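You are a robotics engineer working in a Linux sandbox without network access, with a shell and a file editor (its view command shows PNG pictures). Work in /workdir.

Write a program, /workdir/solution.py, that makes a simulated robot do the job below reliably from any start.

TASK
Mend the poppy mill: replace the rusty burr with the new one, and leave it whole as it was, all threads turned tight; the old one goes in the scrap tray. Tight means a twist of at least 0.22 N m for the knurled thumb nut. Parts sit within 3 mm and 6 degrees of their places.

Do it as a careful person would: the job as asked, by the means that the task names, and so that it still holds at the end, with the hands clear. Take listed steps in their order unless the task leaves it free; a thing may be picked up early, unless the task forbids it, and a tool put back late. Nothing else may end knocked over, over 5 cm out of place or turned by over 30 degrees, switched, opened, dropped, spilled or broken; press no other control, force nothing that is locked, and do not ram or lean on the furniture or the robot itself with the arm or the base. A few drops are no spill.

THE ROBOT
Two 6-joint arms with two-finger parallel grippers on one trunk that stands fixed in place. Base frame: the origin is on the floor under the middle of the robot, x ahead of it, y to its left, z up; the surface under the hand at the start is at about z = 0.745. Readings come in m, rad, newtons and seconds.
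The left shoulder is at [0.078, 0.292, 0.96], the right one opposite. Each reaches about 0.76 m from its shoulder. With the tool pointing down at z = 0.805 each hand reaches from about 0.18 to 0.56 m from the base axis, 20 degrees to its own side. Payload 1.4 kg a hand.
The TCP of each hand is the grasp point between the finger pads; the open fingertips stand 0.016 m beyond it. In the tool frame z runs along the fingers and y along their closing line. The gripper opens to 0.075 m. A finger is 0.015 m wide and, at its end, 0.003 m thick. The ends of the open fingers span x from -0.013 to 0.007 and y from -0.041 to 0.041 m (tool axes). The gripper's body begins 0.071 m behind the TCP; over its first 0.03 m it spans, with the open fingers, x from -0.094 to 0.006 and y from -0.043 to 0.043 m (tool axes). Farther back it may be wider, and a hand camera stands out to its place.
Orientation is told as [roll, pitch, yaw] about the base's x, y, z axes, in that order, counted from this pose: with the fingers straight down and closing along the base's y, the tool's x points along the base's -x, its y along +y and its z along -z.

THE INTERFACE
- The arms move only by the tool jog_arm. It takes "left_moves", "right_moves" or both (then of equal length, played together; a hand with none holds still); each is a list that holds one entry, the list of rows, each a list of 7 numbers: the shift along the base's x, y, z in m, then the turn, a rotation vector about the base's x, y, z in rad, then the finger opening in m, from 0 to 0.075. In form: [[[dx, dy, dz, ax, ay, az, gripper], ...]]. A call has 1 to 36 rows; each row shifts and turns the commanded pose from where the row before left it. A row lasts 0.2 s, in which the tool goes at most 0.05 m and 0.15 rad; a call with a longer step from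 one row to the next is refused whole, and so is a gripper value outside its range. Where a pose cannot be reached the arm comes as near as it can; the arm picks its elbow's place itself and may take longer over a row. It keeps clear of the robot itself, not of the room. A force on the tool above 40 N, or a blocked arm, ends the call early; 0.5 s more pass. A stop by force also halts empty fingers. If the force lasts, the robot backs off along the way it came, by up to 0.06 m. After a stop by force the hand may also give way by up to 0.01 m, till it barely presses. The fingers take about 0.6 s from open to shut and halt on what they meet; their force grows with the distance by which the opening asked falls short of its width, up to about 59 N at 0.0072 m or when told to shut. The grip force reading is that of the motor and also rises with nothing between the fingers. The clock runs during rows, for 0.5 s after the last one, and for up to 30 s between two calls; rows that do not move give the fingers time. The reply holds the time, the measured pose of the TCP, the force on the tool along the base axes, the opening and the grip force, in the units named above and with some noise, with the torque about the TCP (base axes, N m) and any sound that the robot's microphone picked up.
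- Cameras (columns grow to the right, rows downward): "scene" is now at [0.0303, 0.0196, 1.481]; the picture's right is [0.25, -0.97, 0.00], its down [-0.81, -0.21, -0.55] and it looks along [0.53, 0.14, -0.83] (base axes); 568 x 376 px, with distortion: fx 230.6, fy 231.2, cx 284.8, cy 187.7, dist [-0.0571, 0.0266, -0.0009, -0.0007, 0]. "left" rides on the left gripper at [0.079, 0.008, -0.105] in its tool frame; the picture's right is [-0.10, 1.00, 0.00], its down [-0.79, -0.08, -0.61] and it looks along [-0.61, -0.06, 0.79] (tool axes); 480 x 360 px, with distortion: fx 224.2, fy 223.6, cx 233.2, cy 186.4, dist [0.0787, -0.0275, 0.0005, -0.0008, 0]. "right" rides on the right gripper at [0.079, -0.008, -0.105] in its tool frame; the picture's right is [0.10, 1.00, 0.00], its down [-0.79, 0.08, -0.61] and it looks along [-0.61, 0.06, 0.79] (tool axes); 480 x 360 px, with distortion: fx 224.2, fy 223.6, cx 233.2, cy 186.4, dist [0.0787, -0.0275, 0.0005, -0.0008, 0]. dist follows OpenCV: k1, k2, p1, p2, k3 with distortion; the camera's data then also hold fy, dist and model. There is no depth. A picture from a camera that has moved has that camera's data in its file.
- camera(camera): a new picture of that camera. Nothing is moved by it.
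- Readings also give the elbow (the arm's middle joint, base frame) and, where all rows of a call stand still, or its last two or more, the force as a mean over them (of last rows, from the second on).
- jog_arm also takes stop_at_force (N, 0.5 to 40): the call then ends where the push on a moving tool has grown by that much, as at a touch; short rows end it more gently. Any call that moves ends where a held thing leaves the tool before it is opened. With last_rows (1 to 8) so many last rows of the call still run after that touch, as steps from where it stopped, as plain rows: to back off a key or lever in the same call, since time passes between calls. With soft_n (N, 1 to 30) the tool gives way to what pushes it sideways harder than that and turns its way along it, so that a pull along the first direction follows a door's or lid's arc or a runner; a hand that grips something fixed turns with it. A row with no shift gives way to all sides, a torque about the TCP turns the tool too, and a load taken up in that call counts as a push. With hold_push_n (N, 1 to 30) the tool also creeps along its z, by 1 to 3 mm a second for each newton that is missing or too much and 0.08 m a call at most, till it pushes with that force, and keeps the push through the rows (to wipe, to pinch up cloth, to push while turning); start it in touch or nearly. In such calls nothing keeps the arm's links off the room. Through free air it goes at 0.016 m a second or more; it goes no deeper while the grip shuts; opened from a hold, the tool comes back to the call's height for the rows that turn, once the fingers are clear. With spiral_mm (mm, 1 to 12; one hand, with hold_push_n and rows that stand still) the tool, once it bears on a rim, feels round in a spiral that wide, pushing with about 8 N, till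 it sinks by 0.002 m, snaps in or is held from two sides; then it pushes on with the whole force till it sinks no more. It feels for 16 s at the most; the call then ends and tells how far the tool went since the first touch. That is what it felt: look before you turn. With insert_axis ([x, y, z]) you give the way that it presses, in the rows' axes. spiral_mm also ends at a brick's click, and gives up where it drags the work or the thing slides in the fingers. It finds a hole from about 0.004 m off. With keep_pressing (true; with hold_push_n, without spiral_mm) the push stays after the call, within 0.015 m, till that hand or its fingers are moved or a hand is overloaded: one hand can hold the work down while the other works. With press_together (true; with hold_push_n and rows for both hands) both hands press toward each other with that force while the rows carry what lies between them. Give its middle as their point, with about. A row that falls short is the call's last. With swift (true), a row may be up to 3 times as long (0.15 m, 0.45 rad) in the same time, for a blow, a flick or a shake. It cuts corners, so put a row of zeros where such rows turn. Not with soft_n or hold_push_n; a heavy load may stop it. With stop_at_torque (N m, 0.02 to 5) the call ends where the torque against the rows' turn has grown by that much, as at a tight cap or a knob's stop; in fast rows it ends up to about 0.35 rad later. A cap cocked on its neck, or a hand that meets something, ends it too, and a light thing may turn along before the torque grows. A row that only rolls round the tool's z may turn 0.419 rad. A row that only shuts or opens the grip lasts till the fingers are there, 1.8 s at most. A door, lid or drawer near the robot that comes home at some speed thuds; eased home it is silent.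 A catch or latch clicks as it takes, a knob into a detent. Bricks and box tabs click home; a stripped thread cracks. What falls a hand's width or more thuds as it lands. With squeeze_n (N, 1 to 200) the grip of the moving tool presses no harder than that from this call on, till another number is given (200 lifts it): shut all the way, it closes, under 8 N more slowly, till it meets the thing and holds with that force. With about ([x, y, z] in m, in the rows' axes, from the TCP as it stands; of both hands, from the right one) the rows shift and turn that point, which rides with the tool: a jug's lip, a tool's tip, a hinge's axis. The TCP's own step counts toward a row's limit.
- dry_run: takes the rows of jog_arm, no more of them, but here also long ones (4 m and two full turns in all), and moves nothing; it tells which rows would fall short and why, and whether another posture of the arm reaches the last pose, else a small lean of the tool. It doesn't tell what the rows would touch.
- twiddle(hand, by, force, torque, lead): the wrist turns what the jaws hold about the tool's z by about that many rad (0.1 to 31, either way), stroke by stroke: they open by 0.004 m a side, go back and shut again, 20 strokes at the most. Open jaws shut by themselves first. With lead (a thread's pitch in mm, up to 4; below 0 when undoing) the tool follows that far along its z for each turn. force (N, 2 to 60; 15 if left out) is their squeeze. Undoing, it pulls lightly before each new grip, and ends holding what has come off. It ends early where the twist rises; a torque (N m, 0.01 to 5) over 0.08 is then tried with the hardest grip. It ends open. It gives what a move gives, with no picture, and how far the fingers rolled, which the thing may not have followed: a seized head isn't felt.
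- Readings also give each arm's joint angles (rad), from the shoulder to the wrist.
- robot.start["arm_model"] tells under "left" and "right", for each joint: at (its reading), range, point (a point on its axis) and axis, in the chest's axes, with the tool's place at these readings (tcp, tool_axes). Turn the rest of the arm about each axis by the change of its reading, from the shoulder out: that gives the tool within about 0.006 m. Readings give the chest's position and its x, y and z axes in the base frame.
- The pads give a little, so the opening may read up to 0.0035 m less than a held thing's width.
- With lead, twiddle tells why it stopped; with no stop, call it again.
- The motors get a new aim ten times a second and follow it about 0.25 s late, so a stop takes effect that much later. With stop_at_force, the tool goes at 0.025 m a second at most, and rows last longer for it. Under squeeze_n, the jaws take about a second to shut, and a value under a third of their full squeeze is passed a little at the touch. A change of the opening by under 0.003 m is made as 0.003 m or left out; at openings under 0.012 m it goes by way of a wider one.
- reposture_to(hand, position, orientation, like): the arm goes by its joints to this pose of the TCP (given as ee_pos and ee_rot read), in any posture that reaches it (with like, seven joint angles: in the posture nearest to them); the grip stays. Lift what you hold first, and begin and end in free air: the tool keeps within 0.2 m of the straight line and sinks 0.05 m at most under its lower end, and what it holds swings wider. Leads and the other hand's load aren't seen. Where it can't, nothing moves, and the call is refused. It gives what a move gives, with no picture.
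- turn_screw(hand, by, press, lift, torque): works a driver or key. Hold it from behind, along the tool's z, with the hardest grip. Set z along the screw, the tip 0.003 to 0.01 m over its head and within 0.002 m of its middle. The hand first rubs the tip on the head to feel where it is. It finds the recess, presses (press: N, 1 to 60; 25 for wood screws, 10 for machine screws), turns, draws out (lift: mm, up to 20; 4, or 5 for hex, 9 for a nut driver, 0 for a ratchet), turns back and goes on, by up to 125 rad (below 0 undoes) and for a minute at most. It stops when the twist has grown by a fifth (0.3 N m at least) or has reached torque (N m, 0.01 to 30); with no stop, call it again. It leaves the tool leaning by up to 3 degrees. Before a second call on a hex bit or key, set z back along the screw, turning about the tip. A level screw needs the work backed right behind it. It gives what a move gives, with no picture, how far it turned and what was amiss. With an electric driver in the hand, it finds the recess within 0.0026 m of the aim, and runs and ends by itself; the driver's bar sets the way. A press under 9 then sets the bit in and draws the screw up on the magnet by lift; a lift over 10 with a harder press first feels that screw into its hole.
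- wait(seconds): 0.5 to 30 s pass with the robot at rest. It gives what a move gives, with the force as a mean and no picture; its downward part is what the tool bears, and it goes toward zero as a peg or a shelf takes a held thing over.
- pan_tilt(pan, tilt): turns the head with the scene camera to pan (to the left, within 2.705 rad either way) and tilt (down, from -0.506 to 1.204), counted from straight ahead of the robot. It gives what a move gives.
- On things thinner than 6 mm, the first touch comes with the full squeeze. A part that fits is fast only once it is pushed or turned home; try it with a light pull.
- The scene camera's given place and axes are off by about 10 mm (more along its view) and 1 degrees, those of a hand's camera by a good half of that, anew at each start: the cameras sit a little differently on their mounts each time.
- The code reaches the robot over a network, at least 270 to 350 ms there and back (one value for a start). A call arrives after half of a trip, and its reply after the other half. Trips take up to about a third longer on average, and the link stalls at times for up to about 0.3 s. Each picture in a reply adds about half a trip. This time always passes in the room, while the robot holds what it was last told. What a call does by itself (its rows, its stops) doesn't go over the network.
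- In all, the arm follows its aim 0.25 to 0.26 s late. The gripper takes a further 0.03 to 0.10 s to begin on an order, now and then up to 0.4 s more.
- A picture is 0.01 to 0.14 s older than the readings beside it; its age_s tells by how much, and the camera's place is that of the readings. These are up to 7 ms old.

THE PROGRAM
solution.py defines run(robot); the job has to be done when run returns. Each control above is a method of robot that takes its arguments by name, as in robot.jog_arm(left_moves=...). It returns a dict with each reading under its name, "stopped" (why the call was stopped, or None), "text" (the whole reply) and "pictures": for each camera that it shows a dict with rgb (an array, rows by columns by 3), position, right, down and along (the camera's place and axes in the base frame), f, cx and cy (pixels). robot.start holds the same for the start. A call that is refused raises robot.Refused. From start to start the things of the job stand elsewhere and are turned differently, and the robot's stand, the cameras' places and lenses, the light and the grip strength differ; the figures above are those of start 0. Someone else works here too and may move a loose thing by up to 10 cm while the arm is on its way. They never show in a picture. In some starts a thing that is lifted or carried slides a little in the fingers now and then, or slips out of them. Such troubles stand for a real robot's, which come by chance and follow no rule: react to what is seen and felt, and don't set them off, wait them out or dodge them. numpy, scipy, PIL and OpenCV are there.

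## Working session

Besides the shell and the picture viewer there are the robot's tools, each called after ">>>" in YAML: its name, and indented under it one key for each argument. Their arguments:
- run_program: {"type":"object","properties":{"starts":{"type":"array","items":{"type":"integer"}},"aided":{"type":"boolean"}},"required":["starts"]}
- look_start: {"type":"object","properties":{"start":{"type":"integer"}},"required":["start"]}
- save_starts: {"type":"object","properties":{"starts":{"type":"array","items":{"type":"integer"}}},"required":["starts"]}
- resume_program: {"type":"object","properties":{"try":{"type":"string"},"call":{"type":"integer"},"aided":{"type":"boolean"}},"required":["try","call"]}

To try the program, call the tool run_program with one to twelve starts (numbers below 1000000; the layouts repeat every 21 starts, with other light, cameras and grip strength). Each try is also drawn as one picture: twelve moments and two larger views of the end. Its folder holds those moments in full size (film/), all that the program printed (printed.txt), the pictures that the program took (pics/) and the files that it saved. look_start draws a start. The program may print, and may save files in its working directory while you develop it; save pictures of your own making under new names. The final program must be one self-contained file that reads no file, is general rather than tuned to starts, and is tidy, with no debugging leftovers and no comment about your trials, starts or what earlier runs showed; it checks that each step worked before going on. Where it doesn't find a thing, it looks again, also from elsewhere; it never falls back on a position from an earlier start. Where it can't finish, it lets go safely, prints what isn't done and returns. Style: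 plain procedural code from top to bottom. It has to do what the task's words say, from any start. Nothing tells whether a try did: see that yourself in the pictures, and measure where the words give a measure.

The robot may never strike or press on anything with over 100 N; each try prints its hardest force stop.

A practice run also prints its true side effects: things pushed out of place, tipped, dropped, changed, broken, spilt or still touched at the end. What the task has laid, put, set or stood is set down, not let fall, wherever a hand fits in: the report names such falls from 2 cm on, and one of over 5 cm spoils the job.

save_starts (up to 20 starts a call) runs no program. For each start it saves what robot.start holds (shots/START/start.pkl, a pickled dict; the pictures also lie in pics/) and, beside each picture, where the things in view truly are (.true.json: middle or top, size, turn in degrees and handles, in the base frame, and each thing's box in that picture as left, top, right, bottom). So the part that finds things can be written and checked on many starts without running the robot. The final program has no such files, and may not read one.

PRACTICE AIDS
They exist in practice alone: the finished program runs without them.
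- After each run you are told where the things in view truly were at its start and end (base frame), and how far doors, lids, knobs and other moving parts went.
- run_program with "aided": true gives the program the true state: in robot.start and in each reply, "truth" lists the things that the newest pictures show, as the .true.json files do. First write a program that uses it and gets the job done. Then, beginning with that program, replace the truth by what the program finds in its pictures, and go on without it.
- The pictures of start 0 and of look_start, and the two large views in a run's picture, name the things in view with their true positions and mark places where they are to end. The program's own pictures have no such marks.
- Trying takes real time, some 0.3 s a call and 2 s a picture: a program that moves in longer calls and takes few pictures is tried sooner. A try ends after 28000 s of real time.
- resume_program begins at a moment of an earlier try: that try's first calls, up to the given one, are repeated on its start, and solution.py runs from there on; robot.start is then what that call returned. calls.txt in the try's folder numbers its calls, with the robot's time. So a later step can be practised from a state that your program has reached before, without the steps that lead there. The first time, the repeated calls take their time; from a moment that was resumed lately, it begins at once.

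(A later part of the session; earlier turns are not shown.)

>>> resume_program:
  try: "028_start0"
  call: 282
  aided: true

```text
start 0: the program ran to its end; ended at 655 s after 71 calls; force stops 0; side effects: pm runner is still touched; picture: runs/029_start0/film.png
truly, at the start (base frame, m): poppy mill foot middle [0.441, 0.165, 0.821], turned -83.0 degrees; new burr middle [0.528, 0.369, 0.757], turned -105.0 degrees; dark runner middle [0.441, 0.165, 0.809], turned -83.0 degrees; brass hopper middle [0.441, 0.165, 0.837], turned -83.0 degrees; mill crank middle [0.445, 0.131, 0.868], turned -83.0 degrees; thrust collar middle [0.441, 0.165, 0.867], turned -83.0 degrees; knurled thumb nut middle [0.441, 0.165, 0.88], turned -83.0 degrees; axle cap middle [0.441, 0.165, 0.896], turned -83.0 degrees; rusty burr middle [0.441, 0.165, 0.793], turned -83.0 degrees; scrap top [0.543, -0.088, 0.749], turned -113.0 degrees; serviette middle [0.544, -0.363, 0.766], its own corners [[0.512, -0.341, 0.746], [0.521, -0.447, 0.746], [0.634, -0.363, 0.757], [0.534, -0.266, 0.746]], 22% lying open; scrap tray middle [0.543, -0.088, 0.756], turned -113.0 degrees; spares board middle [0.528, 0.369, 0.75], turned -105.0 degrees
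truly, at the end (base frame, m): poppy mill foot middle [0.441, 0.165, 0.821], turned -83.0 degrees; new burr middle [0.441, 0.164, 0.793], turned -84.0 degrees; dark runner middle [0.444, 0.162, 0.916], turned -70.0 degrees; brass hopper middle [0.263, 0.307, 0.769], turned 29.0 degrees; mill crank middle [0.293, 0.324, 0.8], turned 29.0 degrees; thrust collar middle [0.263, 0.227, 0.751], turned -84.0 degrees; knurled thumb nut middle [0.34, 0.267, 0.752], turned 79.0 degrees; axle cap middle [0.318, 0.205, 0.753], turned -83.0 degrees; rusty burr middle [0.548, -0.089, 0.755], turned -141.0 degrees; scrap top [0.543, -0.088, 0.749], turned -113.0 degrees; spares board middle [0.528, 0.369, 0.75], turned -105.0 degrees; scrap tray middle [0.543, -0.088, 0.756], turned -113.0 degrees; mill leaflet middle [0.756, 0.094, 0.878], turned -91.0 degrees; serviette middle [0.544, -0.363, 0.766], its own corners [[0.512, -0.341, 0.746], [0.521, -0.447, 0.746], [0.634, -0.363, 0.757], [0.534, -0.266, 0.746]], 22% lying open
calls 353 t 654.5 real 262
```

```bash
cd /workdir && sed -n '8,$p' runs/029_start0/log.txt | grep -v "^[0-9]* [0-9]* held\|mill {" | cut -c1-420
```

```text
286 502 nudge miss [-1.1 -0.1 -1.1]
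287 504 fingers 0.0 p=[-201.4 -33.2 11.5] yaw=55 w=51.0
288 506 drive p=[-199.1 -33.4 26.7] yaw=55 w=51.0 miss [2.8 -0.7 0.9] z=15.2 
289 509 drive p=[11.2 39.5 176.9] yaw=74 w=51.0 miss [0.8 1. 4.4] z=165.4 
290 509 mill True share=0.85 n=195 d=[-1.4 1.3 -2.8][-0.6 -0.9 -0.4] sweep=0.92 | runner [15.9 37.5 178.1] yaw=-73.4 tilt=[-0.5 -2.4] ERR=[1.9 -1.5 2.1] true -71,1
291 512 drive p=[1. -0.3 172.1] yaw=75 w=51.0 miss [1.3 1.2 0.2] z=160.2 
292 513 drive p=[1.8 -0.5 169.4] yaw=75 w=51.0 miss [2.1 0.9 3.5] z=157.5 
293 514 drive p=[1. -0.7 167.2] yaw=75 w=51.0 miss [1.3 0.7 1.3] z=155.3 
299 521 nudge miss [-0.2 -0.5 1.2]
300 521 mill True share=1.00 n=69 d=[-1.7 -0.4 -0.8][0.2 0.2 0.1] sweep=0.90 | runner [0.3 1.3 164.3] yaw=-73.4 tilt=[-0.4 0.1] ERR=[1.3 -0.7 1.3] true -71,4
301 534 SPIRAL [0. 0. 0.] 5 6 dt 13.399999999999977 part [3.2 -0.7 81.3] stopped None [-0.6, 0.4, -0.1]
301 534 time_s: 534.0 | left_ee_pos: [0.4424, 0.1659, 0.8428] | left_ee_rot: [-0.042, 0.4, 1.311] | left_wrist_force: [-0.6, 0.4, -0.1] | left_mean force: [-0.24, 0.0, 0.32] | left_ft_torque: [0.04, 0.07, 0.03] | left_width: 0.051 | left_grasp_force: 58.9 | left_joint angles: [0.077, 0.66, 0.0, 1.627, 0.887, 1.171, 1.389] | left_elbow: [0.2411, 0.2861, 1.1691] | right_ee_pos: [0.226, -0.4519, 0.9741] | right_ee_rot: 
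302 534 mill True share=1.00 n=76 d=[1.4 0. -1.][0.3 -0.2 -0.] sweep=0.93 | runner [1.2 0.2 91.4] yaw=-73.3 tilt=[-0.5 1.1] ERR=[0.2 0.2 1.4] true -71,4
303 536 after find_aim [-0.9 0.2 -0.2] time_s: 535.6 | left_ee_pos: [0.442, 0.1659, 0.8427] | left_ee_rot: [-0.042, 0.398, 1.311] | left_wrist_force: [0.2, -1.3, -1.0] | left_ft_torque: [-0.04, 0.04, 0.01] | left_width: 0.051 | left_grasp_force: 59.9 | 
304 538 drive p=[0.2 -1.8 172.8] yaw=75 w=51.0 miss [0.6 -0.4 -0.4] z=160.5 
305 540 drive p=[3.2 -1.8 175.] yaw=75 w=51.0 miss [1.1 -0.4 2.7] z=162.7 
306 541 drive p=[3.8 -2.4 170.8] yaw=75 w=51.0 miss [1.7 -1. 4.5] z=158.5 
307 542 drive p=[4.2 -2.6 170.4] yaw=75 w=51.0 miss [2.1 -1.2 4.1] z=158.1 
308 544 drive p=[3.2 -1.9 169.] yaw=75 w=51.0 miss [1.1 -0.5 2.7] z=156.7 
311 547 nudge miss [0.2 0.3 -0.3]
312 547 mill True share=1.00 n=63 d=[-2.4 0.4 -0.7][0.4 -0. -0.] sweep=0.90 | runner [5.1 0.9 162.9] yaw=-73.1 tilt=[0.2 1.1] ERR=[1.1 0.9 0.9] true -70,4
313 566 !! the left tool went since the first touch: [-0.0017, 0.0, 0.0004]
313 566 SPIRAL [2.5 0. 0.] 5 6 dt 18.799999999999955 part [5.2 -1. 152.6] stopped None [-5.4, -1.5, 2.6]
313 566 time_s: 565.5 | left_ee_pos: [0.4447, 0.1654, 0.9142] | left_ee_rot: [-0.074, 0.468, 1.307] | left_wrist_force: [-5.4, -1.5, 2.6] | left_mean force: [-0.15, 2.26, 5.49] | left_ft_torque: [0.07, 0.0, 0.04] | left_width: 0.051 | left_grasp_force: 59.0 | left_joint angles: [0.052, 0.567, 0.0, 1.511, 1.089, 1.098, 1.37] | left_elbow: [0.2209, 0.2908, 1.1829] | right_ee_pos: [0.226, -0.4519, 0.9743] | right_ee_rot
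314 566 mill True share=1.00 n=53 d=[-0.1 2.9 -1.1][0.5 0. -0.] sweep=0.90 | runner [5. -2. 163.3] yaw=-72.7 tilt=[-1.2 6.6] ERR=[1. 1. 0.3] true -70,9
315 567 after find_aim [0. -0.7 1.1] time_s: 567.2 | left_ee_pos: [0.445, 0.1646, 0.9154] | left_ee_rot: [-0.075, 0.471, 1.305] | left_wrist_force: [-0.2, -0.7, 1.6] | left_ft_torque: [0.01, 0.02, -0.02] | left_width: 0.051 | left_grasp_force: 58.7 | 
316 569 drive p=[-0.8 -1.6 171.1] yaw=75 w=51.0 miss [-0.2 -0.4 -2.6] z=158.4 
317 570 drive p=[-0.7 -2.4 171.] yaw=75 w=51.0 miss [-0.1 1.4 -1.7] z=158.3 
318 571 drive p=[0.3 -2.6 166.1] yaw=75 w=51.0 miss [0.9 1.1 -0.5] z=153.5 
321 574 nudge miss [0.6 0.5 0.6]
322 574 mill True share=1.00 n=63 d=[-1.1 -3.1 0.6][-0.3 0. -0.] sweep=0.91 | runner [1.2 0.1 164.] yaw=-73.0 tilt=[-0.2 0.3] ERR=[1.2 1.1 2.] true -70,3
323 588 SPIRAL [0. -2.5 0.] 5 6 dt 13.399999999999977 part [2.1 0.3 86.2] stopped None [0.2, -0.3, -0.1]
323 588 time_s: 587.6 | left_ee_pos: [0.4419, 0.1643, 0.8489] | left_ee_rot: [-0.044, 0.38, 1.323] | left_wrist_force: [0.2, -0.3, -0.1] | left_mean force: [0.47, 0.3, 0.25] | left_ft_torque: [0.1, 0.04, -0.01] | left_width: 0.051 | left_grasp_force: 58.8 | left_joint angles: [0.086, 0.637, 0.0, 1.634, 0.89, 1.189, 1.414] | left_elbow: [0.236, 0.2849, 1.172] | right_ee_pos: [0.2261, -0.4519, 0.9744] | right_ee_rot: [
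324 588 mill True share=1.00 n=78 d=[0.4 -0.4 -1.2][0.3 0. -0.] sweep=0.92 | runner [0.6 0.5 97.2] yaw=-72.8 tilt=[-1.1 0.4] ERR=[-0.4 0.5 1.2] true -70,3
325 589 after find_aim [-0.4 1.1 -0.4] time_s: 589.3 | left_ee_pos: [0.4419, 0.1651, 0.8486] | left_ee_rot: [-0.042, 0.377, 1.323] | left_wrist_force: [0.1, 0.5, -1.6] | left_ft_torque: [-0.09, 0.0, 0.02] | left_width: 0.051 | left_grasp_force: 58.5 | l
326 592 drive p=[-0.8 -2.2 171.3] yaw=75 w=51.0 miss [-0.4 -0.9 -1.7] z=159.3 
327 593 drive p=[-0.8 -2.1 174.] yaw=75 w=51.0 miss [2. -0.7 2.] z=162.0 
328 595 drive p=[-2.3 -1.8 167.1] yaw=75 w=51.0 miss [0.5 -0.4 1.1] z=155.1 
328 595 nudge miss [0.5 -0.4 1.1]
329 595 mill True share=1.00 n=57 d=[-1.2 -0.5 -1.][-0.1 0.2 -0.] sweep=0.89 | runner [-1.5 -1.2 164.9] yaw=-73.2 tilt=[-0.3 0.3] ERR=[-0.5 0.8 0.9] true -70,3
330 600 !! the left tool went since the first touch: [0.0003, 0.0016, -0.0341] | stopped in row 3 (left hand): it sank and bears again, or is held from two sides; the commanded pose is now the measured one
330 600 SPIRAL [-2.5 0. 0.] 5 3 dt 5.5 part [-0.4 0.9 118.7] stopped stopped in row 3 (left hand): it sank and bears again, or is held from two sides; the commanded pose is now the measured one [-0.6, 0.5, -1.7]
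330 600 time_s: 600.1 | left_ee_pos: [0.4414, 0.1648, 0.8806] | left_ee_rot: [-0.033, 0.374, 1.321] | left_wrist_force: [-0.6, 0.5, -1.7] | left_mean force: [0.74, 1.0, 1.27] | left_ft_torque: [-0.07, -0.01, 0.01] | left_width: 0.051 | left_grasp_force: 59.1 | left_joint angles: [0.087, 0.593, 0.0, 1.566, 1.012, 1.197, 1.41] | left_elbow: [0.2269, 0.285, 1.1789] | right_ee_pos: [0.226, -0.4519, 0.9744] | right_ee_rot
331 600 mill True share=1.00 n=72 d=[-0.6 0.2 -0.3][0.6 0. 0.] sweep=0.93 | runner [0.1 1.8 128.] yaw=-73.1 tilt=[-1. -0.1] ERR=[0.1 1.8 1.] true -70,3
332 602 after find_aim [-0.3 0.6 -0.2] time_s: 601.7 | left_ee_pos: [0.4415, 0.1652, 0.8804] | left_ee_rot: [-0.033, 0.374, 1.323] | left_wrist_force: [-0.1, -0.5, -1.0] | left_ft_torque: [-0.04, 0.02, -0.04] | left_width: 0.051 | left_grasp_force: 59
333 604 drive p=[-0.7 -1.3 172.1] yaw=75 w=51.0 miss [-0.4 0.2 -1.8] z=159.2 
334 605 drive p=[-0.5 1.1 171.6] yaw=75 w=51.0 miss [-0.1 0.1 -1.3] z=158.7 
335 606 drive p=[-0.3 -0.1 166.8] yaw=75 w=51.0 miss [0.1 -1.2 -0.2] z=153.8 
338 609 nudge miss [0.1 -0.7 -0.7]
339 609 mill True share=1.00 n=61 d=[-0.3 0.3 -0.7][0.1 0. -0.] sweep=0.92 | runner [0.4 1.1 163.8] yaw=-73.3 tilt=[-0.2 -0.] ERR=[-0.6 2.1 1.8] true -70,3
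340 623 SPIRAL [0. 2.5 0.] 5 3 dt 13.400000000000091 part [1.1 1.5 85.6] stopped None [-0.8, 0.3, -0.4]
340 623 time_s: 622.7 | left_ee_pos: [0.4428, 0.1648, 0.848] | left_ee_rot: [-0.035, 0.369, 1.318] | left_wrist_force: [-0.8, 0.3, -0.4] | left_mean force: [0.22, 0.18, 0.28] | left_ft_torque: [-0.05, 0.04, 0.0] | left_width: 0.051 | left_grasp_force: 59.1 | left_joint angles: [0.089, 0.646, 0.0, 1.614, 0.908, 1.201, 1.408] | left_elbow: [0.2379, 0.284, 1.171] | right_ee_pos: [0.226, -0.4519, 0.9744] | right_ee_rot: 
341 623 mill True share=1.00 n=82 d=[0.3 0.2 -1.3][0.1 0.1 -0.] sweep=0.91 | runner [0.5 0.6 96.8] yaw=-73.4 tilt=[-1.1 -0.4] ERR=[-0.5 0.6 1.8] true -70,3
342 624 after find_aim [-0.8 0.4 0.1] time_s: 624.4 | left_ee_pos: [0.4425, 0.1651, 0.8481] | left_ee_rot: [-0.033, 0.368, 1.318] | left_wrist_force: [0.9, 0.5, -1.2] | left_ft_torque: [-0.07, 0.01, -0.01] | left_width: 0.051 | left_grasp_force: 59.0
343 627 drive p=[-0.1 -1. 171.] yaw=75 w=51.0 miss [0.2 0.4 -1.9] z=159.1 
344 628 drive p=[2.6 -0.7 173.3] yaw=75 w=51.0 miss [-0. -2.4 1.4] z=161.4 
345 630 drive p=[2.6 -0.2 167.7] yaw=75 w=51.0 miss [-0. -1.9 1.9] z=155.9 
348 633 nudge miss [-0.2 -0.7 1.]
349 633 mill True share=1.00 n=79 d=[-0.9 0.5 -0.4][0.4 -0.2 0.] sweep=0.91 | runner [4.6 2.1 163.7] yaw=-73.6 tilt=[-0.1 -0.3] ERR=[0.6 2.1 1.7] true -71,3
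350 651 !! the left tool went since the first touch: [0.0029, -0.0052, 0.0004]
350 651 SPIRAL [3. 3. 0.] 7 3 dt 18.399999999999977 part [7.8 -4.7 152.7] stopped None [7.3, 1.9, 4.7]
350 651 time_s: 651.4 | left_ee_pos: [0.4496, 0.1595, 0.9151] | left_ee_rot: [-0.033, 0.393, 1.323] | left_wrist_force: [7.3, 1.9, 4.7] | left_mean force: [-0.13, 1.28, 3.56] | left_ft_torque: [0.07, 0.11, 0.06] | left_width: 0.051 | left_grasp_force: 59.0 | left_joint angles: [0.093, 0.592, 0.0, 1.431, 1.147, 1.178, 1.417] | left_elbow: [0.227, 0.2852, 1.1787] | right_ee_pos: [0.226, -0.4519, 0.9744] | right_ee_rot:
351 651 mill True share=1.00 n=68 d=[0.3 -1.1 -0.8][-0.1 -0.4 0.1] sweep=0.92 | runner [9.2 -4. 163.5] yaw=-73.1 tilt=[-0. 1.1] ERR=[1.2 1. 1.5] true -70,4
352 653 after find_aim [-1. 0.6 0.] time_s: 653.0 | left_ee_pos: [0.4493, 0.1599, 0.9152] | left_ee_rot: [-0.031, 0.394, 1.324] | left_wrist_force: [0.4, 0.3, 0.8] | left_ft_torque: [0.04, -0.03, -0.02] | left_width: 0.051 | left_grasp_force: 58.6 | 
353 654 drive p=[1.9 -2.9 176.] yaw=75 w=51.0 miss [2.3 -1.6 2.5] z=163.5 
```

```bash
cd /workdir && grep -A1 "^[0-9]* [0-9]* held" runs/029_start0/log.txt | grep -v "^--" | cut -c1-200; python - <<'E'
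import dev
R=dev.records('runs/029_start0')
for k,kw,r in R:
    if k=='camera':
        print([t for t in r['truth'] if t['name']=='dark runner']); break
E
```

```text
290 509 held True share=0.89 n=65 d=[0.1 0.7 -0.3][1.6 -0.5 0.] hold [-5.8 0.1 10.5] lean -21.8
290 509 mill True share=0.85 n=195 d=[-1.4 1.3 -2.8][-0.6 -0.9 -0.4] sweep=0.92 | runner [15.9 37.5 178.1] yaw=-73.4 tilt=[-0.5 -2.4] ERR=[1.9 -1.5 2.1] true -71,1
300 521 held True share=0.82 n=62 d=[0.1 0.2 -0.6][1.6 -0.5 -0.] hold [-6.2 0. 10.9] lean -23.5
300 521 mill True share=1.00 n=69 d=[-1.7 -0.4 -0.8][0.2 0.2 0.1] sweep=0.90 | runner [0.3 1.3 164.3] yaw=-73.4 tilt=[-0.4 0.1] ERR=[1.3 -0.7 1.3] true -71,4
302 534 held True share=0.85 n=62 d=[0.1 0.1 0.2][0.1 -0.1 0.] hold [-6.2 -0. 10.7] lean -23.7
302 534 mill True share=1.00 n=76 d=[1.4 0. -1.][0.3 -0.2 -0.] sweep=0.93 | runner [1.2 0.2 91.4] yaw=-73.3 tilt=[-0.5 1.1] ERR=[0.2 0.2 1.4] true -71,4
312 547 held True share=0.85 n=62 d=[-0.1 -0.1 -0.4][0. -0.1 -0.] hold [-6.4 -0. 11.1] lean -23.7
312 547 mill True share=1.00 n=63 d=[-2.4 0.4 -0.7][0.4 -0. -0.] sweep=0.90 | runner [5.1 0.9 162.9] yaw=-73.1 tilt=[0.2 1.1] ERR=[1.1 0.9 0.9] true -70,4
314 566 held True share=0.83 n=63 d=[0.2 -0.2 0.][-0.6 0.2 -0.] hold [-6.2 -0.2 11.1] lean -23.1
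314 566 mill True share=1.00 n=53 d=[-0.1 2.9 -1.1][0.5 0. -0.] sweep=0.90 | runner [5. -2. 163.3] yaw=-72.7 tilt=[-1.2 6.6] ERR=[1. 1. 0.3] true -70,9
322 574 held True share=0.98 n=63 d=[-0.2 0. 0.4][0.1 -0. 0.] hold [-6.1 -0.1 10.8] lean -23.2
322 574 mill True share=1.00 n=63 d=[-1.1 -3.1 0.6][-0.3 0. -0.] sweep=0.91 | runner [1.2 0.1 164.] yaw=-73.0 tilt=[-0.2 0.3] ERR=[1.2 1.1 2.] true -70,3
324 588 held True share=0.77 n=62 d=[-0. 0.2 0.3][0.4 -0.1 0.] hold [-6.1 -0. 10.4] lean -23.6
324 588 mill True share=1.00 n=78 d=[0.4 -0.4 -1.2][0.3 0. -0.] sweep=0.92 | runner [0.6 0.5 97.2] yaw=-72.8 tilt=[-1.1 0.4] ERR=[-0.4 0.5 1.2] true -70,3
329 595 held True share=1.00 n=63 d=[-0. -0.2 -0.3][-0.3 0.1 -0.] hold [-6.1 -0.1 10.8] lean -23.2
329 595 mill True share=1.00 n=57 d=[-1.2 -0.5 -1.][-0.1 0.2 -0.] sweep=0.89 | runner [-1.5 -1.2 164.9] yaw=-73.2 tilt=[-0.3 0.3] ERR=[-0.5 0.8 0.9] true -70,3
331 600 held True share=0.90 n=62 d=[0. 0.3 -0.6][0.6 -0.2 0.] hold [-6.6 -0. 11.2] lean -23.8
331 600 mill True share=1.00 n=72 d=[-0.6 0.2 -0.3][0.6 0. 0.] sweep=0.93 | runner [0.1 1.8 128.] yaw=-73.1 tilt=[-1. -0.1] ERR=[0.1 1.8 1.] true -70,3
339 609 held True share=0.95 n=62 d=[-0.1 -0.1 0.3][-0.2 0. -0.] hold [-6.3 0.1 11.] lean -23.7
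339 609 mill True share=1.00 n=61 d=[-0.3 0.3 -0.7][0.1 0. -0.] sweep=0.92 | runner [0.4 1.1 163.8] yaw=-73.3 tilt=[-0.2 -0.] ERR=[-0.6 2.1 1.8] true -70,3
341 623 held True share=0.89 n=62 d=[0.1 0. 0.8][0.1 0. -0.] hold [-6. -0. 10.3] lean -23.7
341 623 mill True share=1.00 n=82 d=[0.3 0.2 -1.3][0.1 0.1 -0.] sweep=0.91 | runner [0.5 0.6 96.8] yaw=-73.4 tilt=[-1.1 -0.4] ERR=[-0.5 0.6 1.8] true -70,3
349 633 held True share=0.89 n=62 d=[-0.1 -0. -0.8][-0. -0. -0.] hold [-6.3 0. 11.] lean -23.7
349 633 mill True share=1.00 n=79 d=[-0.9 0.5 -0.4][0.4 -0.2 0.] sweep=0.91 | runner [4.6 2.1 163.7] yaw=-73.6 tilt=[-0.1 -0.3] ERR=[0.6 2.1 1.7] true -71,3
351 651 held True share=0.90 n=62 d=[0. -0.1 0.1][-0.2 0. -0.] hold [-6.2 -0. 10.9] lean -23.5
351 651 mill True share=1.00 n=68 d=[0.3 -1.1 -0.8][-0.1 -0.4 0.1] sweep=0.92 | runner [9.2 -4. 163.5] yaw=-73.1 tilt=[-0. 1.1] ERR=[1.2 1. 1.5] true -70,4
[{'name': 'dark runner', 'centre': [0.242, 0.134, 0.755], 'size': [0.054, 0.051, 0.02], 'yaw': -94.0, 'tilt': 0, 'foot_top_z': [0.745, 0.765]}]
```

```bash
cd /workdir && cat replay.py refit.py mont.py collect.py; sed -n 1,60p shapeba.py
```

```text
import sys,os,shutil,dev
def replay(run,at=None,draw=None,out=None,data=None,own=False,patch=None):
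    folder=dev.folder(run); sol=dev.load(open(folder+'/sol.py').read() if own else None); old=dev.records(folder); n0=old[0][1].get('n0',0); at=n0 if at is None else at
    r=dev.Robot(None,old[at-n0:],at)
    if draw: shutil.rmtree(draw,ignore_errors=True); os.makedirs(draw)
    if patch: patch(sol,r)
    dev.play(sol,r,open(out or '/tmp/replay.txt','w'),at and f'{folder}/state_{at}.pkl',keep=False,draw=draw,data=data); return sol
if __name__=='__main__': replay(sys.argv[1],int(sys.argv[2]) if len(sys.argv)>2 and sys.argv[2].isdigit() else None,'/workdir/d',own='own' in sys.argv)
"""re-run the sightings of a recorded run with the present vision code (motion is taken from the record)"""
import sys,os,shutil,dev,hooks,numpy as np
def refit(run,draw=None,out=None,data=None,at=None):
    fo=dev.folder(run); own=open(fo+'/sol.py').read(); new=dev.source(); cut=lambda s:(s.index('# ---------------------------------------------------------------- pictures'),s.index('# ---------------------------------------------------------------- choosing attitudes'))
    a,b=cut(own); c,d=cut(new); sol=dev.load(own[:a]+new[c:d]+own[b:]); old=dev.records(fo); n0=old[0][1].get('n0',0); at=at or n0; r=dev.Robot(None,old[at-n0:],at)
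    if draw: shutil.rmtree(draw,ignore_errors=True); os.makedirs(draw)
    dev.play(sol,r,open(out or '/tmp/replay.txt','w'),at and f'{fo}/state_{at}.pkl',keep=False,draw=draw,data=data)
if __name__=='__main__': refit(sys.argv[1],'/workdir/d',at=int(sys.argv[2]) if len(sys.argv)>2 else None)
import sys,cv2,numpy as np
def mont(files,out,cols=3,scale=1.0,crop=None,label=True):
    ims=[]
    for f in files:
        im=cv2.imread(f) if isinstance(f,str) else f
        if crop: im=im[crop[1]:crop[3],crop[0]:crop[2]]
        im=cv2.resize(im,None,fx=scale,fy=scale,interpolation=cv2.INTER_CUBIC)
        if label and isinstance(f,str): cv2.putText(im,f[-32:],(2,12),0,0.4,(0,255,255),1)
        ims.append(im)
    h=max(i.shape[0] for i in ims);w=max(i.shape[1] for i in ims)
    rows=(len(ims)+cols-1)//cols
    M=np.zeros((rows*h,cols*w,3),np.uint8)
    for k,i in enumerate(ims):
        M[k//cols*h:k//cols*h+i.shape[0],k%cols*w:k%cols*w+i.shape[1]]=i
    cv2.imwrite(out,M)
if __name__=='__main__':
    mont(sys.argv[4:],sys.argv[1],int(sys.argv[2]),float(sys.argv[3]))
"""fits of old runs, made with their own code"""
import sys,pickle,dev,hooks,numpy as np
def collect(run):
    fo=dev.folder(run); sol=dev.load(open(fo+'/sol.py').read()); old=dev.records(fo); n0=old[0][1].get('n0',0); r=dev.Robot(None,old,n0); data=[]; f=open('/dev/null','w')
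    if n0:
        import glob; dev.load_state(sol,r,f'{fo}/state_{n0}.pkl'); first=pickle.load(open(f'{fo}/state_{n0}.pkl','rb'))['index']
    hooks.install(sol,r,f,data=data)
    if hasattr(sol,'sight_mill'):
        sm=sol.sight_mill
        def g(arm,view):
            out=sm(arm,view)
            if out: data.append(dict(kind='mill',n=r.n,view=sol.masked(view,[arm.part] if arm.part else []),thing=sol.mill_shape(),mill=sol.world.foot.p,truth=dict(r.seen),arm=sol.SimpleNamespace(**vars(arm))))
            return out
        sol.sight_mill=g
    try:
        if n0:
            for step,parts,_ in sol.plan()[first:]: step(*parts)
        else: sol.run(r)
    except BaseException as e: print(run,repr(e)[:80])
    for d in data:
        d['run']=run
        if d['kind']!='held' and d.get('arm') is not None:
            a=d['arm']; d['view'].p,d['view'].R=a.p+a.R@a.camera_p,a.R@a.camera_R
        d['view'].rgb=d['view'].rgb.astype(np.uint8); d['view'].logs=None
        if d.get('arm') is not None and d['arm'].part: d['arm'].part=sol.SimpleNamespace(**vars(d['arm'].part))
    pickle.dump(data,open(f'/workdir/fits/{run}.pkl','wb')); print(run,len(data))
def fits(*runs):
    import glob; out=[]
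    for f in sorted(sum([glob.glob(f'/workdir/fits/{r}*.pkl') for r in runs or['']],[])):
        for d in pickle.load(open(f,'rb')):
            v=d['view']; v.rgb=v.rgb.astype(np.float32); v.logs=np.log(v.rgb+12); out.append(d)
    return out
if __name__=='__main__':
    for run in sys.argv[1:]: collect(run)
"""fit shape constants over many views"""
import dev,collect,numpy as np,copy
from scipy.optimize import least_squares
sol=dev.load(); sol.make_things()
def ba(ds,make,x0,sx,prior,tint=None,rounds=4,levels=None):
    x=np.array(x0,float); ch=np.zeros((len(ds),6)); sx=np.array(sx,float)
    def shape(d,x): return make(copy.copy(d['thing']),x)
    for it in range(rounds):
        H=np.diag(1/sx**2); g=(np.array(x0)-x)/sx**2; keep=[]; res=[]
        for i,d in enumerate(ds):
            v=d['view']; s=shape(d,x); P=prior(d)
            def edges_at(c):
                e=sol.outline(v,s,c)
                if tint is not None: e.tint[e.level==0]=tint
                return sol.select(e,e.shown&(levels(e) if levels else True))
            ch[i],_,sh=sol.refine(v,edges_at,P,ch[i],(3,2,2)); e=edges_at(ch[i]); off,st=sol.find_edges(v,e,2); w=(st>10)/(1+(2*off)**2)/.25
            A=np.einsum('ni,nij->nj',e.normal,e.slope); B=[]
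            for k in range(len(x)):
                dx=np.zeros(len(x)); dx[k]=sx[k]*.05 if sx[k]>.05 else .01; e2=sol.outline(v,shape(d,x+dx),ch[i]); D=np.linalg.norm(e.uv[:,None]-e2.uv[None],axis=2); j=D.argmin(1)
                B.append(((e2.uv[j]-e.uv)*e.normal).sum(1)/dx[k]*(D.min(1)<.6))
            B=np.array(B).T; Haa=np.linalg.inv(P)+A.T@(w[:,None]*A); Hab=A.T@(w[:,None]*B); ga=A.T@(w*off)-np.linalg.solve(P,ch[i])
            H+=B.T@(w[:,None]*B)-Hab.T@np.linalg.solve(Haa,Hab); g+=B.T@(w*off)-Hab.T@np.linalg.solve(Haa,ga); res.append(sh)
        x=x+np.linalg.solve(H,g); print(x.round(2).tolist(),'sd',np.sqrt(np.diag(np.linalg.inv(H))).round(2).tolist(),'share %.2f'%np.mean(res))
    return x,ch
```

```bash
cd /workdir && cat > /tmp/e.py <<'E'
import sys; sys.path.insert(0,'/workdir')
from ed import *
func('nudge','''
def nudge(arm, p, tolerance, leeway=1.2 * MM):
    """Close in on a point with the wrist while friction holds the other joints. The shoulder helps
    where the height is off by more than the leeway."""
    last_way = np.zeros(6)
    for _ in range(6):
        miss = p - arm.p
        level = abs(miss[2]) < leeway
        if level and norm(miss[:2]) < tolerance:
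            return
        J = true_pose(arm, arm.q)[2][:3]
        change = np.zeros(6)
        if level:
            change[3:5] = solve(J[:2, 3:5], miss[:2])
        else:
            change[[1, 3, 4]] = solve(J[:, [1, 3, 4]], miss)
        change[np.abs(change) * norm(J, axis=0) < 0.6 * tolerance] = 0
        way = np.sign(change)
        fresh = aim_for(arm, arm.q) + change + 0.7 * arm.friction * way
        send(arm, [np.where(way * last_way > 0, arm.command + 0.9 * change, fresh)])
        last_way = way


def dip(arm, depth, push=0.0):
    """Lower or raise the hand by the shoulder alone, which keeps it closest to its spot."""
    change = -depth / true_pose(arm, arm.q)[2][2, 1] * (np.arange(6) == 1)
    drive(arm, pace(arm, [arm.q, arm.q + change], 0.004), push=push, free=False)
''')
func('sight_held','''
def sight_held(arm, view):
    """Measure how the held part sits between the fingers. Its tilt shows poorly, so that is changed
    only where nothing else explains the picture. Tells whether the part was seen."""
    part = arm.part
    closing, axis = arm.R[:, 1], part.R[:, 2]
    axes = np.kron(np.eye(2), np.c_[np.cross(closing, axis), closing, axis])
    best = 0.45, part.p, part.R
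    for shift, tilt in ((2.5, 0.1), (7.0, 6.0)):
        spread = np.array([shift * MM, 0.6 * MM, shift * MM / 2, 0.1 * DEG, tilt * DEG, 0.1 * DEG])
        found = fit(view, part, axes @ np.diag(spread ** 2) @ axes.T)
        if found[0] > best[0] + 0.1:
            best = found
        if best[0] > 0.7:
            break
    share, part.p, part.R = best
    arm.hold_p, arm.hold_R = arm.R.T @ (part.p - arm.p), arm.R.T @ part.R
    return share > 0.5
''')
rep('''    """Correct the pose of a thing whose place is nearly known. Gives the share of edges seen."""''','''    """Fit a thing whose pose is nearly known. Gives the share of edges seen, with place and axes."""''')
rep('''    if share > 0.5:
        thing.p, thing.R = thing.p + change[:3], turn(change[3:]) @ thing.R
    return share
''','''    return share, thing.p + change[:3], turn(change[3:]) @ thing.R
''')
rep('''    go(arm, *held_pose(arm, foot.p + (AXLE_TOP + 0.008) * UP, yaw), step=0.02)
    tries = [np.zeros(3)] * 2 + list(circle(6) * 1.6 * MM) + list(circle(10) * 3 * MM)
    for number, offset in enumerate(tries):
        go_exactly(arm, *held_pose(arm, foot.p + offset + (AXLE_TOP + 0.003) * UP, yaw), 0.5 * MM, step=0.01)
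        if number == 0:
            check_mill(arm)
            nudge(arm, held_pose(arm, foot.p + (AXLE_TOP + 0.003) * UP, yaw)[0], 0.5 * MM)
        go(arm, arm.p - (part.p[2] - AXLE_TOP + 0.008) * UP, arm.R, step=0.004, push=3)
        if part is world.cap:
            press(arm, 16)
            drive(arm, [arm.q], push=0.5)
        if part.p[2] < AXLE_TOP - 0.007:
            return
        if number % 4 == 0:
            check_mill(arm)
        go(arm, arm.p + 0.005 * UP, arm.R, push=-2)
''','''    above = (AXLE_TOP + 0.006) * UP
    go(arm, *held_pose(arm, foot.p + above + 0.002 * UP, yaw), step=0.02)
    for offset in np.r_[np.zeros((2, 3)), circle(6) * 1.7 * MM, circle(10) * 3.2 * MM]:
        for _ in range(2):
            check_mill(arm)
            miss = foot.p + offset + above - part.p
            if norm(miss) > 0.005 or norm(part.R[:2, 2]) > 2 * DEG:
                go(arm, *held_pose(arm, foot.p + offset + above, yaw), step=0.01)
            nudge(arm, arm.p + foot.p + offset + above - part.p, 0.5 * MM, 2.5 * MM)
            if norm(miss[:2]) < 0.004:
                break
        dip(arm, part.p[2] - AXLE_TOP + 0.008, push=2.5)
        if part is world.cap:
            press(arm, 16)
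            drive(arm, [arm.q], push=0.5)
        if part.p[2] < AXLE_TOP - 0.004:
            return
        dip(arm, part.p[2] - above[2], push=-1)
''')
rep('''def attitudes(arm, part, place, choices, on_mill=False):
    """Those of the choices (yaw, lean) in which the hand can take a part at a place and lift it
    straight up without touching anything else, roomy ones first."""
    cylinders = obstacles([part, world.foot] if on_mill else [part])
''','''def attitudes(arm, part, place, choices, on_mill=False):
    """Those of the choices (yaw, lean) in which the hand can take a part at a place and lift it
    straight up without touching anything else, roomy ones first. More room is asked for where the
    part is yet to be laid, as it may come to lie a little off."""
    spare = 0.0 if on_mill or place is part.p else 0.007
    cylinders = obstacles([part, world.foot] if on_mill else [part])
''')
rep('''        points = p + hand @ R.T
        if abs(wrap(yaw - bearing(arm, p))) < 120 * DEG and points[:, 0].min() > TRUNK_FRONT and clearance(points, cylinders) > 0.008:
            q, room = joints_for(arm, np.r_[p[:2], top], R)
            room = min(room, joints_for(arm, p, R, q)[1]) if room > 0.02 else room
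            if room > 0.1:
                yield yaw, lean
            elif room > 0.02:
                cramped.append((-room, yaw, lean))
''','''        if abs(wrap(yaw - bearing(arm, p))) > 120 * DEG or clearance(p + hand @ R.T, cylinders) < 0.006 + spare:
            continue
        q, room_above = joints_for(arm, np.r_[p[:2], top], R)
        q, room = joints_for(arm, p, R, q) if room_above > 0 else (q, 0.0)
        p_read, R_read, _ = forward(arm, q)
        if (p_read + (GRIP_POINT + hand) @ R_read.T)[:, 0].min() < TRUNK_FRONT + spare:
            continue
        room = min(room, room_above) - 5 * spare
        if room > 0.1:
            yield yaw, lean
        elif room > 0.01:
            cramped.append((-room, yaw, lean))
''')
rep('TRUNK_FRONT = 0.19','TRUNK_FRONT = 0.168')
E
python /tmp/e.py; cat >> /tmp/a.py <<'E'
for yaw in (30,):
  for lean in (0,-10):
    R=sol.attitude(np.radians(yaw),np.radians(lean)); p=part.p+part.grip*sol.UP; q,_=sol.joints_for(arm,p,R); pr,Rr,_=sol.forward(arm,q); print((pr+(sol.GRIP_POINT+hand)@Rr.T)[:,0].min()*1000,pr*1000,q*100)
E
python /tmp/a.py | tail -2; python - <<'E'
import pickle,glob,re
f=glob.glob('/workdir/runs/*/map.pkl'); print(f)
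for y,yaw,lean,text in pickle.load(open(f[-1],'rb')):
    if y in(.25,.35): print(y,yaw,lean,re.sub(r'\s+',' ',text)[:200])
E
```

```text
156.70310669882332 [263.4 306.2  40.3] [-10.4  19.5 247.9  43.8 159.6  44.9]
171.4182978266824 [263.5 307.   38.6] [-14.8  35.3 232.3  60.1 153.4  39.8]
['/workdir/runs/027_start0/map.pkl']
0.25 95 -22 left hand would fall short: row 16, 17, 18, 19 (row 16: the arm would meet the robot's body; short by 0.012 m and 0.017 rad; no clear posture reaches the last pose from here)
0.25 -95 -22 left hand would fall short: row 12, 13, 14, 15, 16, 17, 18, 19 (row 12: the arm would meet the robot's body; short by 0.009 m and 0.017 rad; no clear posture reaches the last pose from here)
0.25 0 0 left hand would fall short: row 18, 19 (row 18: the arm would meet the robot's body; short by 0.008 m and 0.017 rad; no clear posture reaches the last pose from here; it does with the tool turned by [
0.25 60 0 left hand would fall short: row 17, 18, 19 (row 17: the arm would meet the robot's body; short by 0.01 m and 0.017 rad; no clear posture reaches the last pose from here)
0.25 -60 0 left hand would fall short: row 15, 16, 17, 18, 19 (row 15: the arm would meet the robot's body; short by 0.007 m and 0.017 rad; no clear posture reaches the last pose from here)
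0.25 100 0 left hand would fall short: row 15, 16, 17, 18, 19 (row 15: the arm would meet the robot's body; short by 0.008 m and 0.017 rad; no clear posture reaches the last pose from here)
0.25 -100 0 left hand would fall short: row 12, 13, 14, 15, 16, 17, 18, 19 (row 12: the arm would meet the robot's body; short by 0.009 m and 0.017 rad; no clear posture reaches the last pose from here)
0.25 0 26 left hand would fall short: row 7, 8, 9, 10, 11, 12, 13, 14, 15, 16, 17, 18, 19 (row 7: the arm would meet the robot's body; short by 0.008 m and 0.0 rad; no clear posture reaches the last pose from h
0.25 -70 26 left hand would fall short: row 15, 16, 17, 18, 19 (row 15: the arm would meet the robot's body; short by 0.009 m and 0.017 rad; no clear posture reaches the last pose from here)
0.25 70 26 left hand would fall short: row 12, 13, 14, 15, 16, 17, 18, 19 (row 12: the arm would meet the robot's body; short by 0.011 m and 0.017 rad; no clear posture reaches the last pose from here)
0.35 95 -22 left hand would fall short: row 12, 13, 14, 15, 16, 17, 18, 19 (row 12: the arm would meet the robot's body; short by 0.005 m and 0.0 rad; no clear posture reaches the last pose from here)
0.35 -95 -22 left hand would fall short: row 16, 17, 18, 19 (row 16: the arm would meet the robot's body; short by 0.013 m and 0.017 rad; no clear posture reaches the last pose from here)
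0.35 0 0 left hand would fall short: row 18, 19 (row 18: the arm would meet the robot's body; short by 0.01 m and 0.017 rad; no clear posture reaches the last pose from here; it does with the tool turned by [-
0.35 60 0 left hand would fall short: row 15, 16, 17, 18, 19 (row 15: the arm would meet the robot's body; short by 0.006 m and 0.017 rad; no clear posture reaches the last pose from here)
0.35 -60 0 left hand would fall short: row 17, 18, 19 (row 17: the arm would meet the robot's body; short by 0.011 m and 0.017 rad; no clear posture reaches the last pose from here)
0.35 100 0 left hand would fall short: row 12, 13, 14, 15, 16, 17, 18, 19 (row 12: the arm would meet the robot's body; short by 0.009 m and 0.017 rad; no clear posture reaches the last pose from here)
0.35 -100 0 left hand would fall short: row 15, 16, 17, 18, 19 (row 15: the arm would meet the robot's body; short by 0.008 m and 0.017 rad; no clear posture reaches the last pose from here)
0.35 0 26 left hand would fall short: row 7, 8, 9, 10, 11, 12, 13, 14, 15, 16, 17, 18, 19 (row 7: the arm would meet the robot's body; short by 0.009 m and 0.0 rad; no clear posture reaches the last pose from h
0.35 -70 26 left hand would fall short: row 14, 15, 16, 17, 18, 19 (row 14: the arm would meet the robot's body; short by 0.005 m and 0.0 rad; no clear posture reaches the last pose from here)
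0.35 70 26 left hand would fall short: row 15, 16, 17, 18, 19 (row 15: the arm would meet the robot's body; short by 0.009 m and 0.017 rad; no clear posture reaches the last pose from here)
```

```bash
cd /workdir && cat > /tmp/m.py <<'E'
import sys; sys.path.insert(0,'/workdir')
import dev,numpy as np,pickle,re
sol=dev.load()
class R0: start=pickle.load(open('/workdir/shots/0/start.pkl','rb'))
sol.set_up(R0); a=sol.world.left; a.errors*=0; a.high[2]=9
hand=np.r_[sol.BODY,sol.both_fingers(sol.subdivide(np.r_[sol.FINGER,sol.FINGER_ROOT],3)[0],.075)]
for y,yaw,lean,text in pickle.load(open('/workdir/runs/027_start0/map.pkl','rb')):
    m=re.findall(r'row (\d+): ([^;]*)',text); rows=re.search(r'short: row ([\d, ]+)',text)
    if not rows: print(y,yaw,lean,'ok'); continue
    rows=[int(x) for x in rows[1].split(',')]; k=19
    while k-1 in rows: k-=1
    x=.36-.01*(k-1)+.005; t=np.array([x,y,.02]); R=sol.attitude(sol.bearing(a,t)+np.radians(yaw),np.radians(lean)); p=t+R@sol.GRIP_POINT
    q,room=sol.joints_for(a,p,R); pts=p+hand@R.T; i=pts[:,0].argmin(); b=pts[:len(sol.BODY)-27]; j=b[:,0].argmin(); w=p-R[:,2]*.2
    print(y,yaw,lean,'x=%.3f'%x,'elbow %.0f'%np.degrees(q[2]),'min',(pts[i]*1000).round(),'nocam',(b[j]*1000).round(),'wrist',(w*1000).round(),m[0][1][-20:] if k==rows[0] else 'first %d'%rows[0])
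E
python /tmp/m.py
```

```text
-0.16 95 -22 x=0.185 elbow 66 min [ 113. -157.  133.] nocam [168. -86.  76.] wrist [ 252. -135.  196.] first 1
-0.16 -95 -22 x=0.285 elbow 45 min [ 152. -131.   34.] nocam [ 152. -131.   34.] wrist [ 219. -186.  196.] first 1
-0.16 0 0 x=0.225 elbow 23 min [ 150. -174.   76.] nocam [ 150. -174.   76.] wrist [ 225. -160.  210.] first 1
-0.16 60 0 x=0.185 elbow 56 min [  77. -160.  150.] nocam [ 154. -229.   76.] wrist [ 185. -160.  210.] first 1
-0.16 -60 0 x=0.265 elbow 33 min [ 146. -197.   76.] nocam [ 146. -197.   76.] wrist [ 265. -160.  210.] first 1
-0.16 100 0 x=0.195 elbow 70 min [  89. -181.  150.] nocam [151. -98.  76.] wrist [ 195. -160.  210.] first 1
-0.16 -100 0 x=0.265 elbow 57 min [ 150. -111.   76.] nocam [ 150. -111.   76.] wrist [ 265. -160.  210.] first 1
-0.16 0 26 x=0.235 elbow 89 min [ 152. -154.   65.] nocam [ 152. -154.   65.] wrist [205. -82. 191.] eet the robot's body
-0.16 -70 26 x=0.245 elbow 69 min [ 146. -148.  114.] nocam [ 146. -148.  114.] wrist [ 307. -104.  191.] eet the robot's body
-0.16 70 26 x=0.305 elbow 55 min [ 152. -153.   91.] nocam [260. -91.  65.] wrist [ 223. -172.  191.] eet the robot's body
-0.05 95 -22 ok
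-0.05 -95 -22 x=0.285 elbow 90 min [149. -37.  34.] nocam [149. -37.  34.] wrist [222. -83. 196.] eet the robot's body
-0.05 0 0 x=0.225 elbow 87 min [152. -71.  76.] nocam [152. -71.  76.] wrist [225. -50. 210.] eet the robot's body
-0.05 60 0 ok
-0.05 -60 0 x=0.265 elbow 88 min [ 150. -100.   76.] nocam [ 150. -100.   76.] wrist [265. -50. 210.] eet the robot's body
-0.05 100 0 x=0.195 elbow 108 min [ 91. -80. 150.] nocam [146.   8.  76.] wrist [195. -50. 210.] eet the robot's body
-0.05 -100 0 x=0.275 elbow 96 min [154. -17.  76.] nocam [154. -17.  76.] wrist [275. -50. 210.] eet the robot's body
-0.05 0 26 x=0.235 elbow 121 min [143.  72.  91.] nocam [152. -52.  65.] wrist [198.  25. 191.] eet the robot's body
-0.05 -70 26 x=0.245 elbow 106 min [146. -48. 114.] nocam [146. -48. 114.] wrist [301.  12. 191.] eet the robot's body
-0.05 70 26 x=0.305 elbow 96 min [152. -62.  91.] nocam [251.  13.  65.] wrist [225. -72. 191.] eet the robot's body
0.05 95 -22 x=0.185 elbow 129 min [114.  39. 133.] nocam [154. 119.  76.] wrist [246.  87. 196.] eet the robot's body
0.05 -95 -22 x=0.285 elbow 114 min [149.  42.  34.] nocam [149.  42.  34.] wrist [228.   7. 196.] eet the robot's body
0.05 0 0 x=0.215 elbow 117 min [136. 124. 150.] nocam [145.  21.  76.] wrist [215.  50. 210.] eet the robot's body
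0.05 60 0 ok
0.05 -60 0 x=0.255 elbow 116 min [148. -15.  76.] nocam [148. -15.  76.] wrist [255.  50. 210.] eet the robot's body
0.05 100 0 x=0.205 elbow 131 min [107.   4. 150.] nocam [148. 100.  76.] wrist [205.  50. 210.] eet the robot's body
0.05 -100 0 x=0.275 elbow 120 min [151.  63.  76.] nocam [151.  63.  76.] wrist [275.  50. 210.] eet the robot's body
0.05 0 26 x=0.245 elbow 141 min [133. 154.  91.] nocam [164.  34.  65.] wrist [195. 117. 191.] eet the robot's body
0.05 -70 26 x=0.245 elbow 129 min [146.  37. 114.] nocam [146.  37. 114.] wrist [291. 119. 191.] eet the robot's body
0.05 70 26 x=0.305 elbow 119 min [156.  13.  91.] nocam [242. 104.  65.] wrist [229.  16. 191.] eet the robot's body
0.15 95 -22 x=0.195 elbow 146 min [129. 121. 133.] nocam [147. 208.  76.] wrist [244. 202. 196.] eet the robot's body
0.15 -95 -22 x=0.275 elbow 133 min [145. 111.  34.] nocam [145. 111.  34.] wrist [229.  95. 196.] eet the robot's body
0.15 0 0 x=0.205 elbow 139 min [113. 205. 150.] nocam [143. 107.  76.] wrist [205. 150. 210.] eet the robot's body
0.15 60 0 ok
0.15 -60 0 x=0.235 elbow 139 min [143.  66.  76.] nocam [143.  66.  76.] wrist [235. 150. 210.] eet the robot's body
0.15 100 0 x=0.215 elbow 149 min [134.  80. 150.] nocam [146. 182.  76.] wrist [215. 150. 210.] eet the robot's body
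0.15 -100 0 x=0.275 elbow 138 min [151. 132.  76.] nocam [151. 132.  76.] wrist [275. 150. 210.] eet the robot's body
0.15 0 26 x=0.285 elbow 151 min [144. 210.  91.] nocam [214. 107.  65.] wrist [216. 196. 191.] eet the robot's body
0.15 -70 26 x=0.235 elbow 148 min [142. 115. 114.] nocam [142. 115. 114.] wrist [264. 228. 191.] eet the robot's body
0.15 70 26 x=0.285 elbow 139 min [147.  83.  91.] nocam [212. 190.  65.] wrist [218. 101. 191.] eet the robot's body
0.25 95 -22 x=0.215 elbow 153 min [144. 276.  76.] nocam [144. 276.  76.] wrist [231. 319. 196.] eet the robot's body
0.25 -95 -22 x=0.255 elbow 146 min [147. 168.  34.] nocam [147. 168.  34.] wrist [231. 183. 196.] eet the robot's body
0.25 0 0 x=0.195 elbow 154 min [ 88. 260. 150.] nocam [158. 184.  76.] wrist [195. 250. 210.] eet the robot's body
0.25 60 0 x=0.205 elbow 156 min [108. 203. 150.] nocam [147. 299.  76.] wrist [205. 250. 210.] eet the robot's body
0.25 -60 0 x=0.225 elbow 152 min [149. 245.  76.] nocam [149. 245.  76.] wrist [225. 250. 210.] eet the robot's body
0.25 100 0 x=0.225 elbow 158 min [149. 247.  76.] nocam [149. 247.  76.] wrist [225. 250. 210.] eet the robot's body
0.25 -100 0 x=0.255 elbow 152 min [145. 190.  76.] nocam [145. 190.  76.] wrist [255. 250. 210.] eet the robot's body
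0.25 0 26 x=0.305 elbow 156 min [152. 253.  91.] nocam [255. 184.  65.] wrist [223. 267. 191.] eet the robot's body
0.25 -70 26 x=0.225 elbow 161 min [148. 281.  65.] nocam [148. 281.  65.] wrist [220. 333. 191.] eet the robot's body
0.25 70 26 x=0.255 elbow 155 min [147. 142.  91.] nocam [173. 263.  65.] wrist [208. 181. 191.] eet the robot's body
0.35 95 -22 x=0.255 elbow 146 min [147. 432.  34.] nocam [147. 432.  34.] wrist [231. 417. 196.] eet the robot's body
0.35 -95 -22 x=0.215 elbow 153 min [144. 324.  76.] nocam [144. 324.  76.] wrist [231. 281. 196.] eet the robot's body
0.35 0 0 x=0.195 elbow 154 min [ 88. 340. 150.] nocam [158. 416.  76.] wrist [195. 350. 210.] eet the robot's body
0.35 60 0 x=0.225 elbow 152 min [149. 355.  76.] nocam [149. 355.  76.] wrist [225. 350. 210.] eet the robot's body
0.35 -60 0 x=0.205 elbow 156 min [108. 397. 150.] nocam [147. 301.  76.] wrist [205. 350. 210.] eet the robot's body
0.35 100 0 x=0.255 elbow 152 min [145. 410.  76.] nocam [145. 410.  76.] wrist [255. 350. 210.] eet the robot's body
0.35 -100 0 x=0.225 elbow 158 min [149. 353.  76.] nocam [149. 353.  76.] wrist [225. 350. 210.] eet the robot's body
0.35 0 26 x=0.305 elbow 156 min [152. 347.  91.] nocam [255. 416.  65.] wrist [223. 333. 191.] eet the robot's body
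0.35 -70 26 x=0.235 elbow 159 min [124. 455.  91.] nocam [154. 335.  65.] wrist [186. 417. 191.] eet the robot's body
0.35 70 26 x=0.225 elbow 161 min [148. 319.  65.] nocam [148. 319.  65.] wrist [220. 267. 191.] eet the robot's body
0.45 95 -22 x=0.235 elbow 140 min [101. 476.  34.] nocam [101. 476.  34.] wrist [184. 500. 196.] eet the robot's body
0.45 -95 -22 x=0.195 elbow 146 min [129. 479. 133.] nocam [147. 392.  76.] wrist [244. 398. 196.] eet the robot's body
0.45 0 0 ok
0.45 60 0 x=0.225 elbow 140 min [130. 532.  76.] nocam [130. 532.  76.] wrist [225. 450. 210.] eet the robot's body
0.45 -60 0 ok
0.45 100 0 x=0.235 elbow 145 min [110. 455.  76.] nocam [110. 455.  76.] wrist [235. 450. 210.] eet the robot's body
0.45 -100 0 x=0.215 elbow 149 min [134. 520. 150.] nocam [146. 418.  76.] wrist [215. 450. 210.] eet the robot's body
0.45 0 26 x=0.295 elbow 149 min [153. 393.  91.] nocam [225. 494.  65.] wrist [225. 405. 191.] eet the robot's body
0.45 -70 26 x=0.215 elbow 152 min [ 67. 491.  91.] nocam [150. 398.  65.] wrist [140. 486. 191.] eet the robot's body
0.45 70 26 x=0.225 elbow 150 min [131. 482. 114.] nocam [131. 482. 114.] wrist [257. 373. 191.] eet the robot's body
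```

```bash
cd /workdir && cat > /tmp/e.py <<'E'
import sys; sys.path.insert(0,'/workdir')
from ed import *
rep('''        if (p_read + (GRIP_POINT + hand) @ R_read.T)[:, 0].min() < TRUNK_FRONT + spare:
''','''        points = p_read + (GRIP_POINT + hand) @ R_read.T
        if points[points[:, 2] < STAND_TOP, 0].min(initial=1.0) < STAND_FRONT + spare:
''')
rep('TRUNK_FRONT = 0.168','STAND_FRONT = 0.162\nSTAND_TOP = 0.135')
rep('ELBOW_LIMIT = 2.5','ELBOW_LIMIT = 2.6')
E
python /tmp/e.py; python /tmp/a.py | tail -12 | cut -c1-200; python -c "
import pickle;print(pickle.load(open('shots/0/start.pkl','rb'))['arm_model']['left']['range'])"; ./go.sh "resume=('028_start0',345),spy=True"
```

```text
cap table [336. 197.   0.] 0.0
[-81.5   0. ] -0.6703438015135125
30 0 0.17520503188984282 0.028418765392036204 (array([-0.1,  0.2,  2.5,  0.4,  1.6,  0.4]), np.float64(0.12131884457383135)) (array([-0.1, -0. ,  2.3,  0.9,  1.6,  0.4]), np.float64(0.3047089318432712
30 10 0.1555196239151094 0.028852421383997583 (array([-0. ,  0. ,  2.6,  0.3,  1.7,  0.5]), np.float64(-0.030983599191720668)) (array([-0. , -0.2,  2.4,  0.7,  1.7,  0.5]), np.float64(0.17990809822689
30 20 0.1391689764414462 0.028045316374272728 (array([ 0. , -0.1,  2.8,  0.1,  1.8,  0.6]), np.float64(-0.17839491866520296)) (array([ 0. , -0.4,  2.5,  0.6,  1.8,  0.6]), np.float64(0.056766349841703
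30 -10 0.1901078825466095 0.02771980015725164 (array([-0.1,  0.4,  2.3,  0.6,  1.5,  0.4]), np.float64(0.27677257678504885)) (array([-0.1,  0.1,  2.2,  1. ,  1.5,  0.4]), np.float64(0.4295073383836829
210 0 0.15516913350498057 0.026900000000000004 (array([ 0.1, -0.1,  2.8,  0.4,  1.6, -2.5]), np.float64(-0.40369662511207904)) (array([ 0.1, -0.4,  2.6,  0.9,  1.6, -2.5]), np.float64(-0.4036965139618
210 10 0.16641014707808885 0.028389364543689986 (array([ 0. ,  0. ,  2.7,  0.6,  1.5, -2.6]), np.float64(-0.5123570470787855)) (array([ 0. , -0.2,  2.4,  1. ,  1.5, -2.6]), np.float64(-0.5123636996020
210 20 0.17994098250840462 0.029059686186193933 (array([-0.1,  0.2,  2.5,  0.7,  1.4, -2.7]), np.float64(-0.6070266966478788)) (array([-0.1, -0.1,  2.3,  1.2,  1.4, -2.7]), np.float64(-0.6070149335759
210 -10 0.1465594942982714 0.024181993077171778 (array([ 0.3, -0.2,  2.9,  0.2,  1.7, -2.3]), np.float64(-0.3363178033424159)) (array([ 0.3, -0.5,  2.7,  0.8,  1.7, -2.3]), np.float64(-0.2785653803285
156.70310669882332 [263.4 306.2  40.3] [-10.4  19.5 247.9  43.8 159.6  44.9]
171.4182978266824 [263.5 307.   38.6] [-14.8  35.3 232.3  60.1 153.4  39.8]
[[-2.58309, 3.01942], [-1.53589, 2.05949], [0.0, 0.0], [0.03491, 3.05433], [-1.53589, 1.53589], [0.03491, 3.10669], [-2.05949, 2.05949]]
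```

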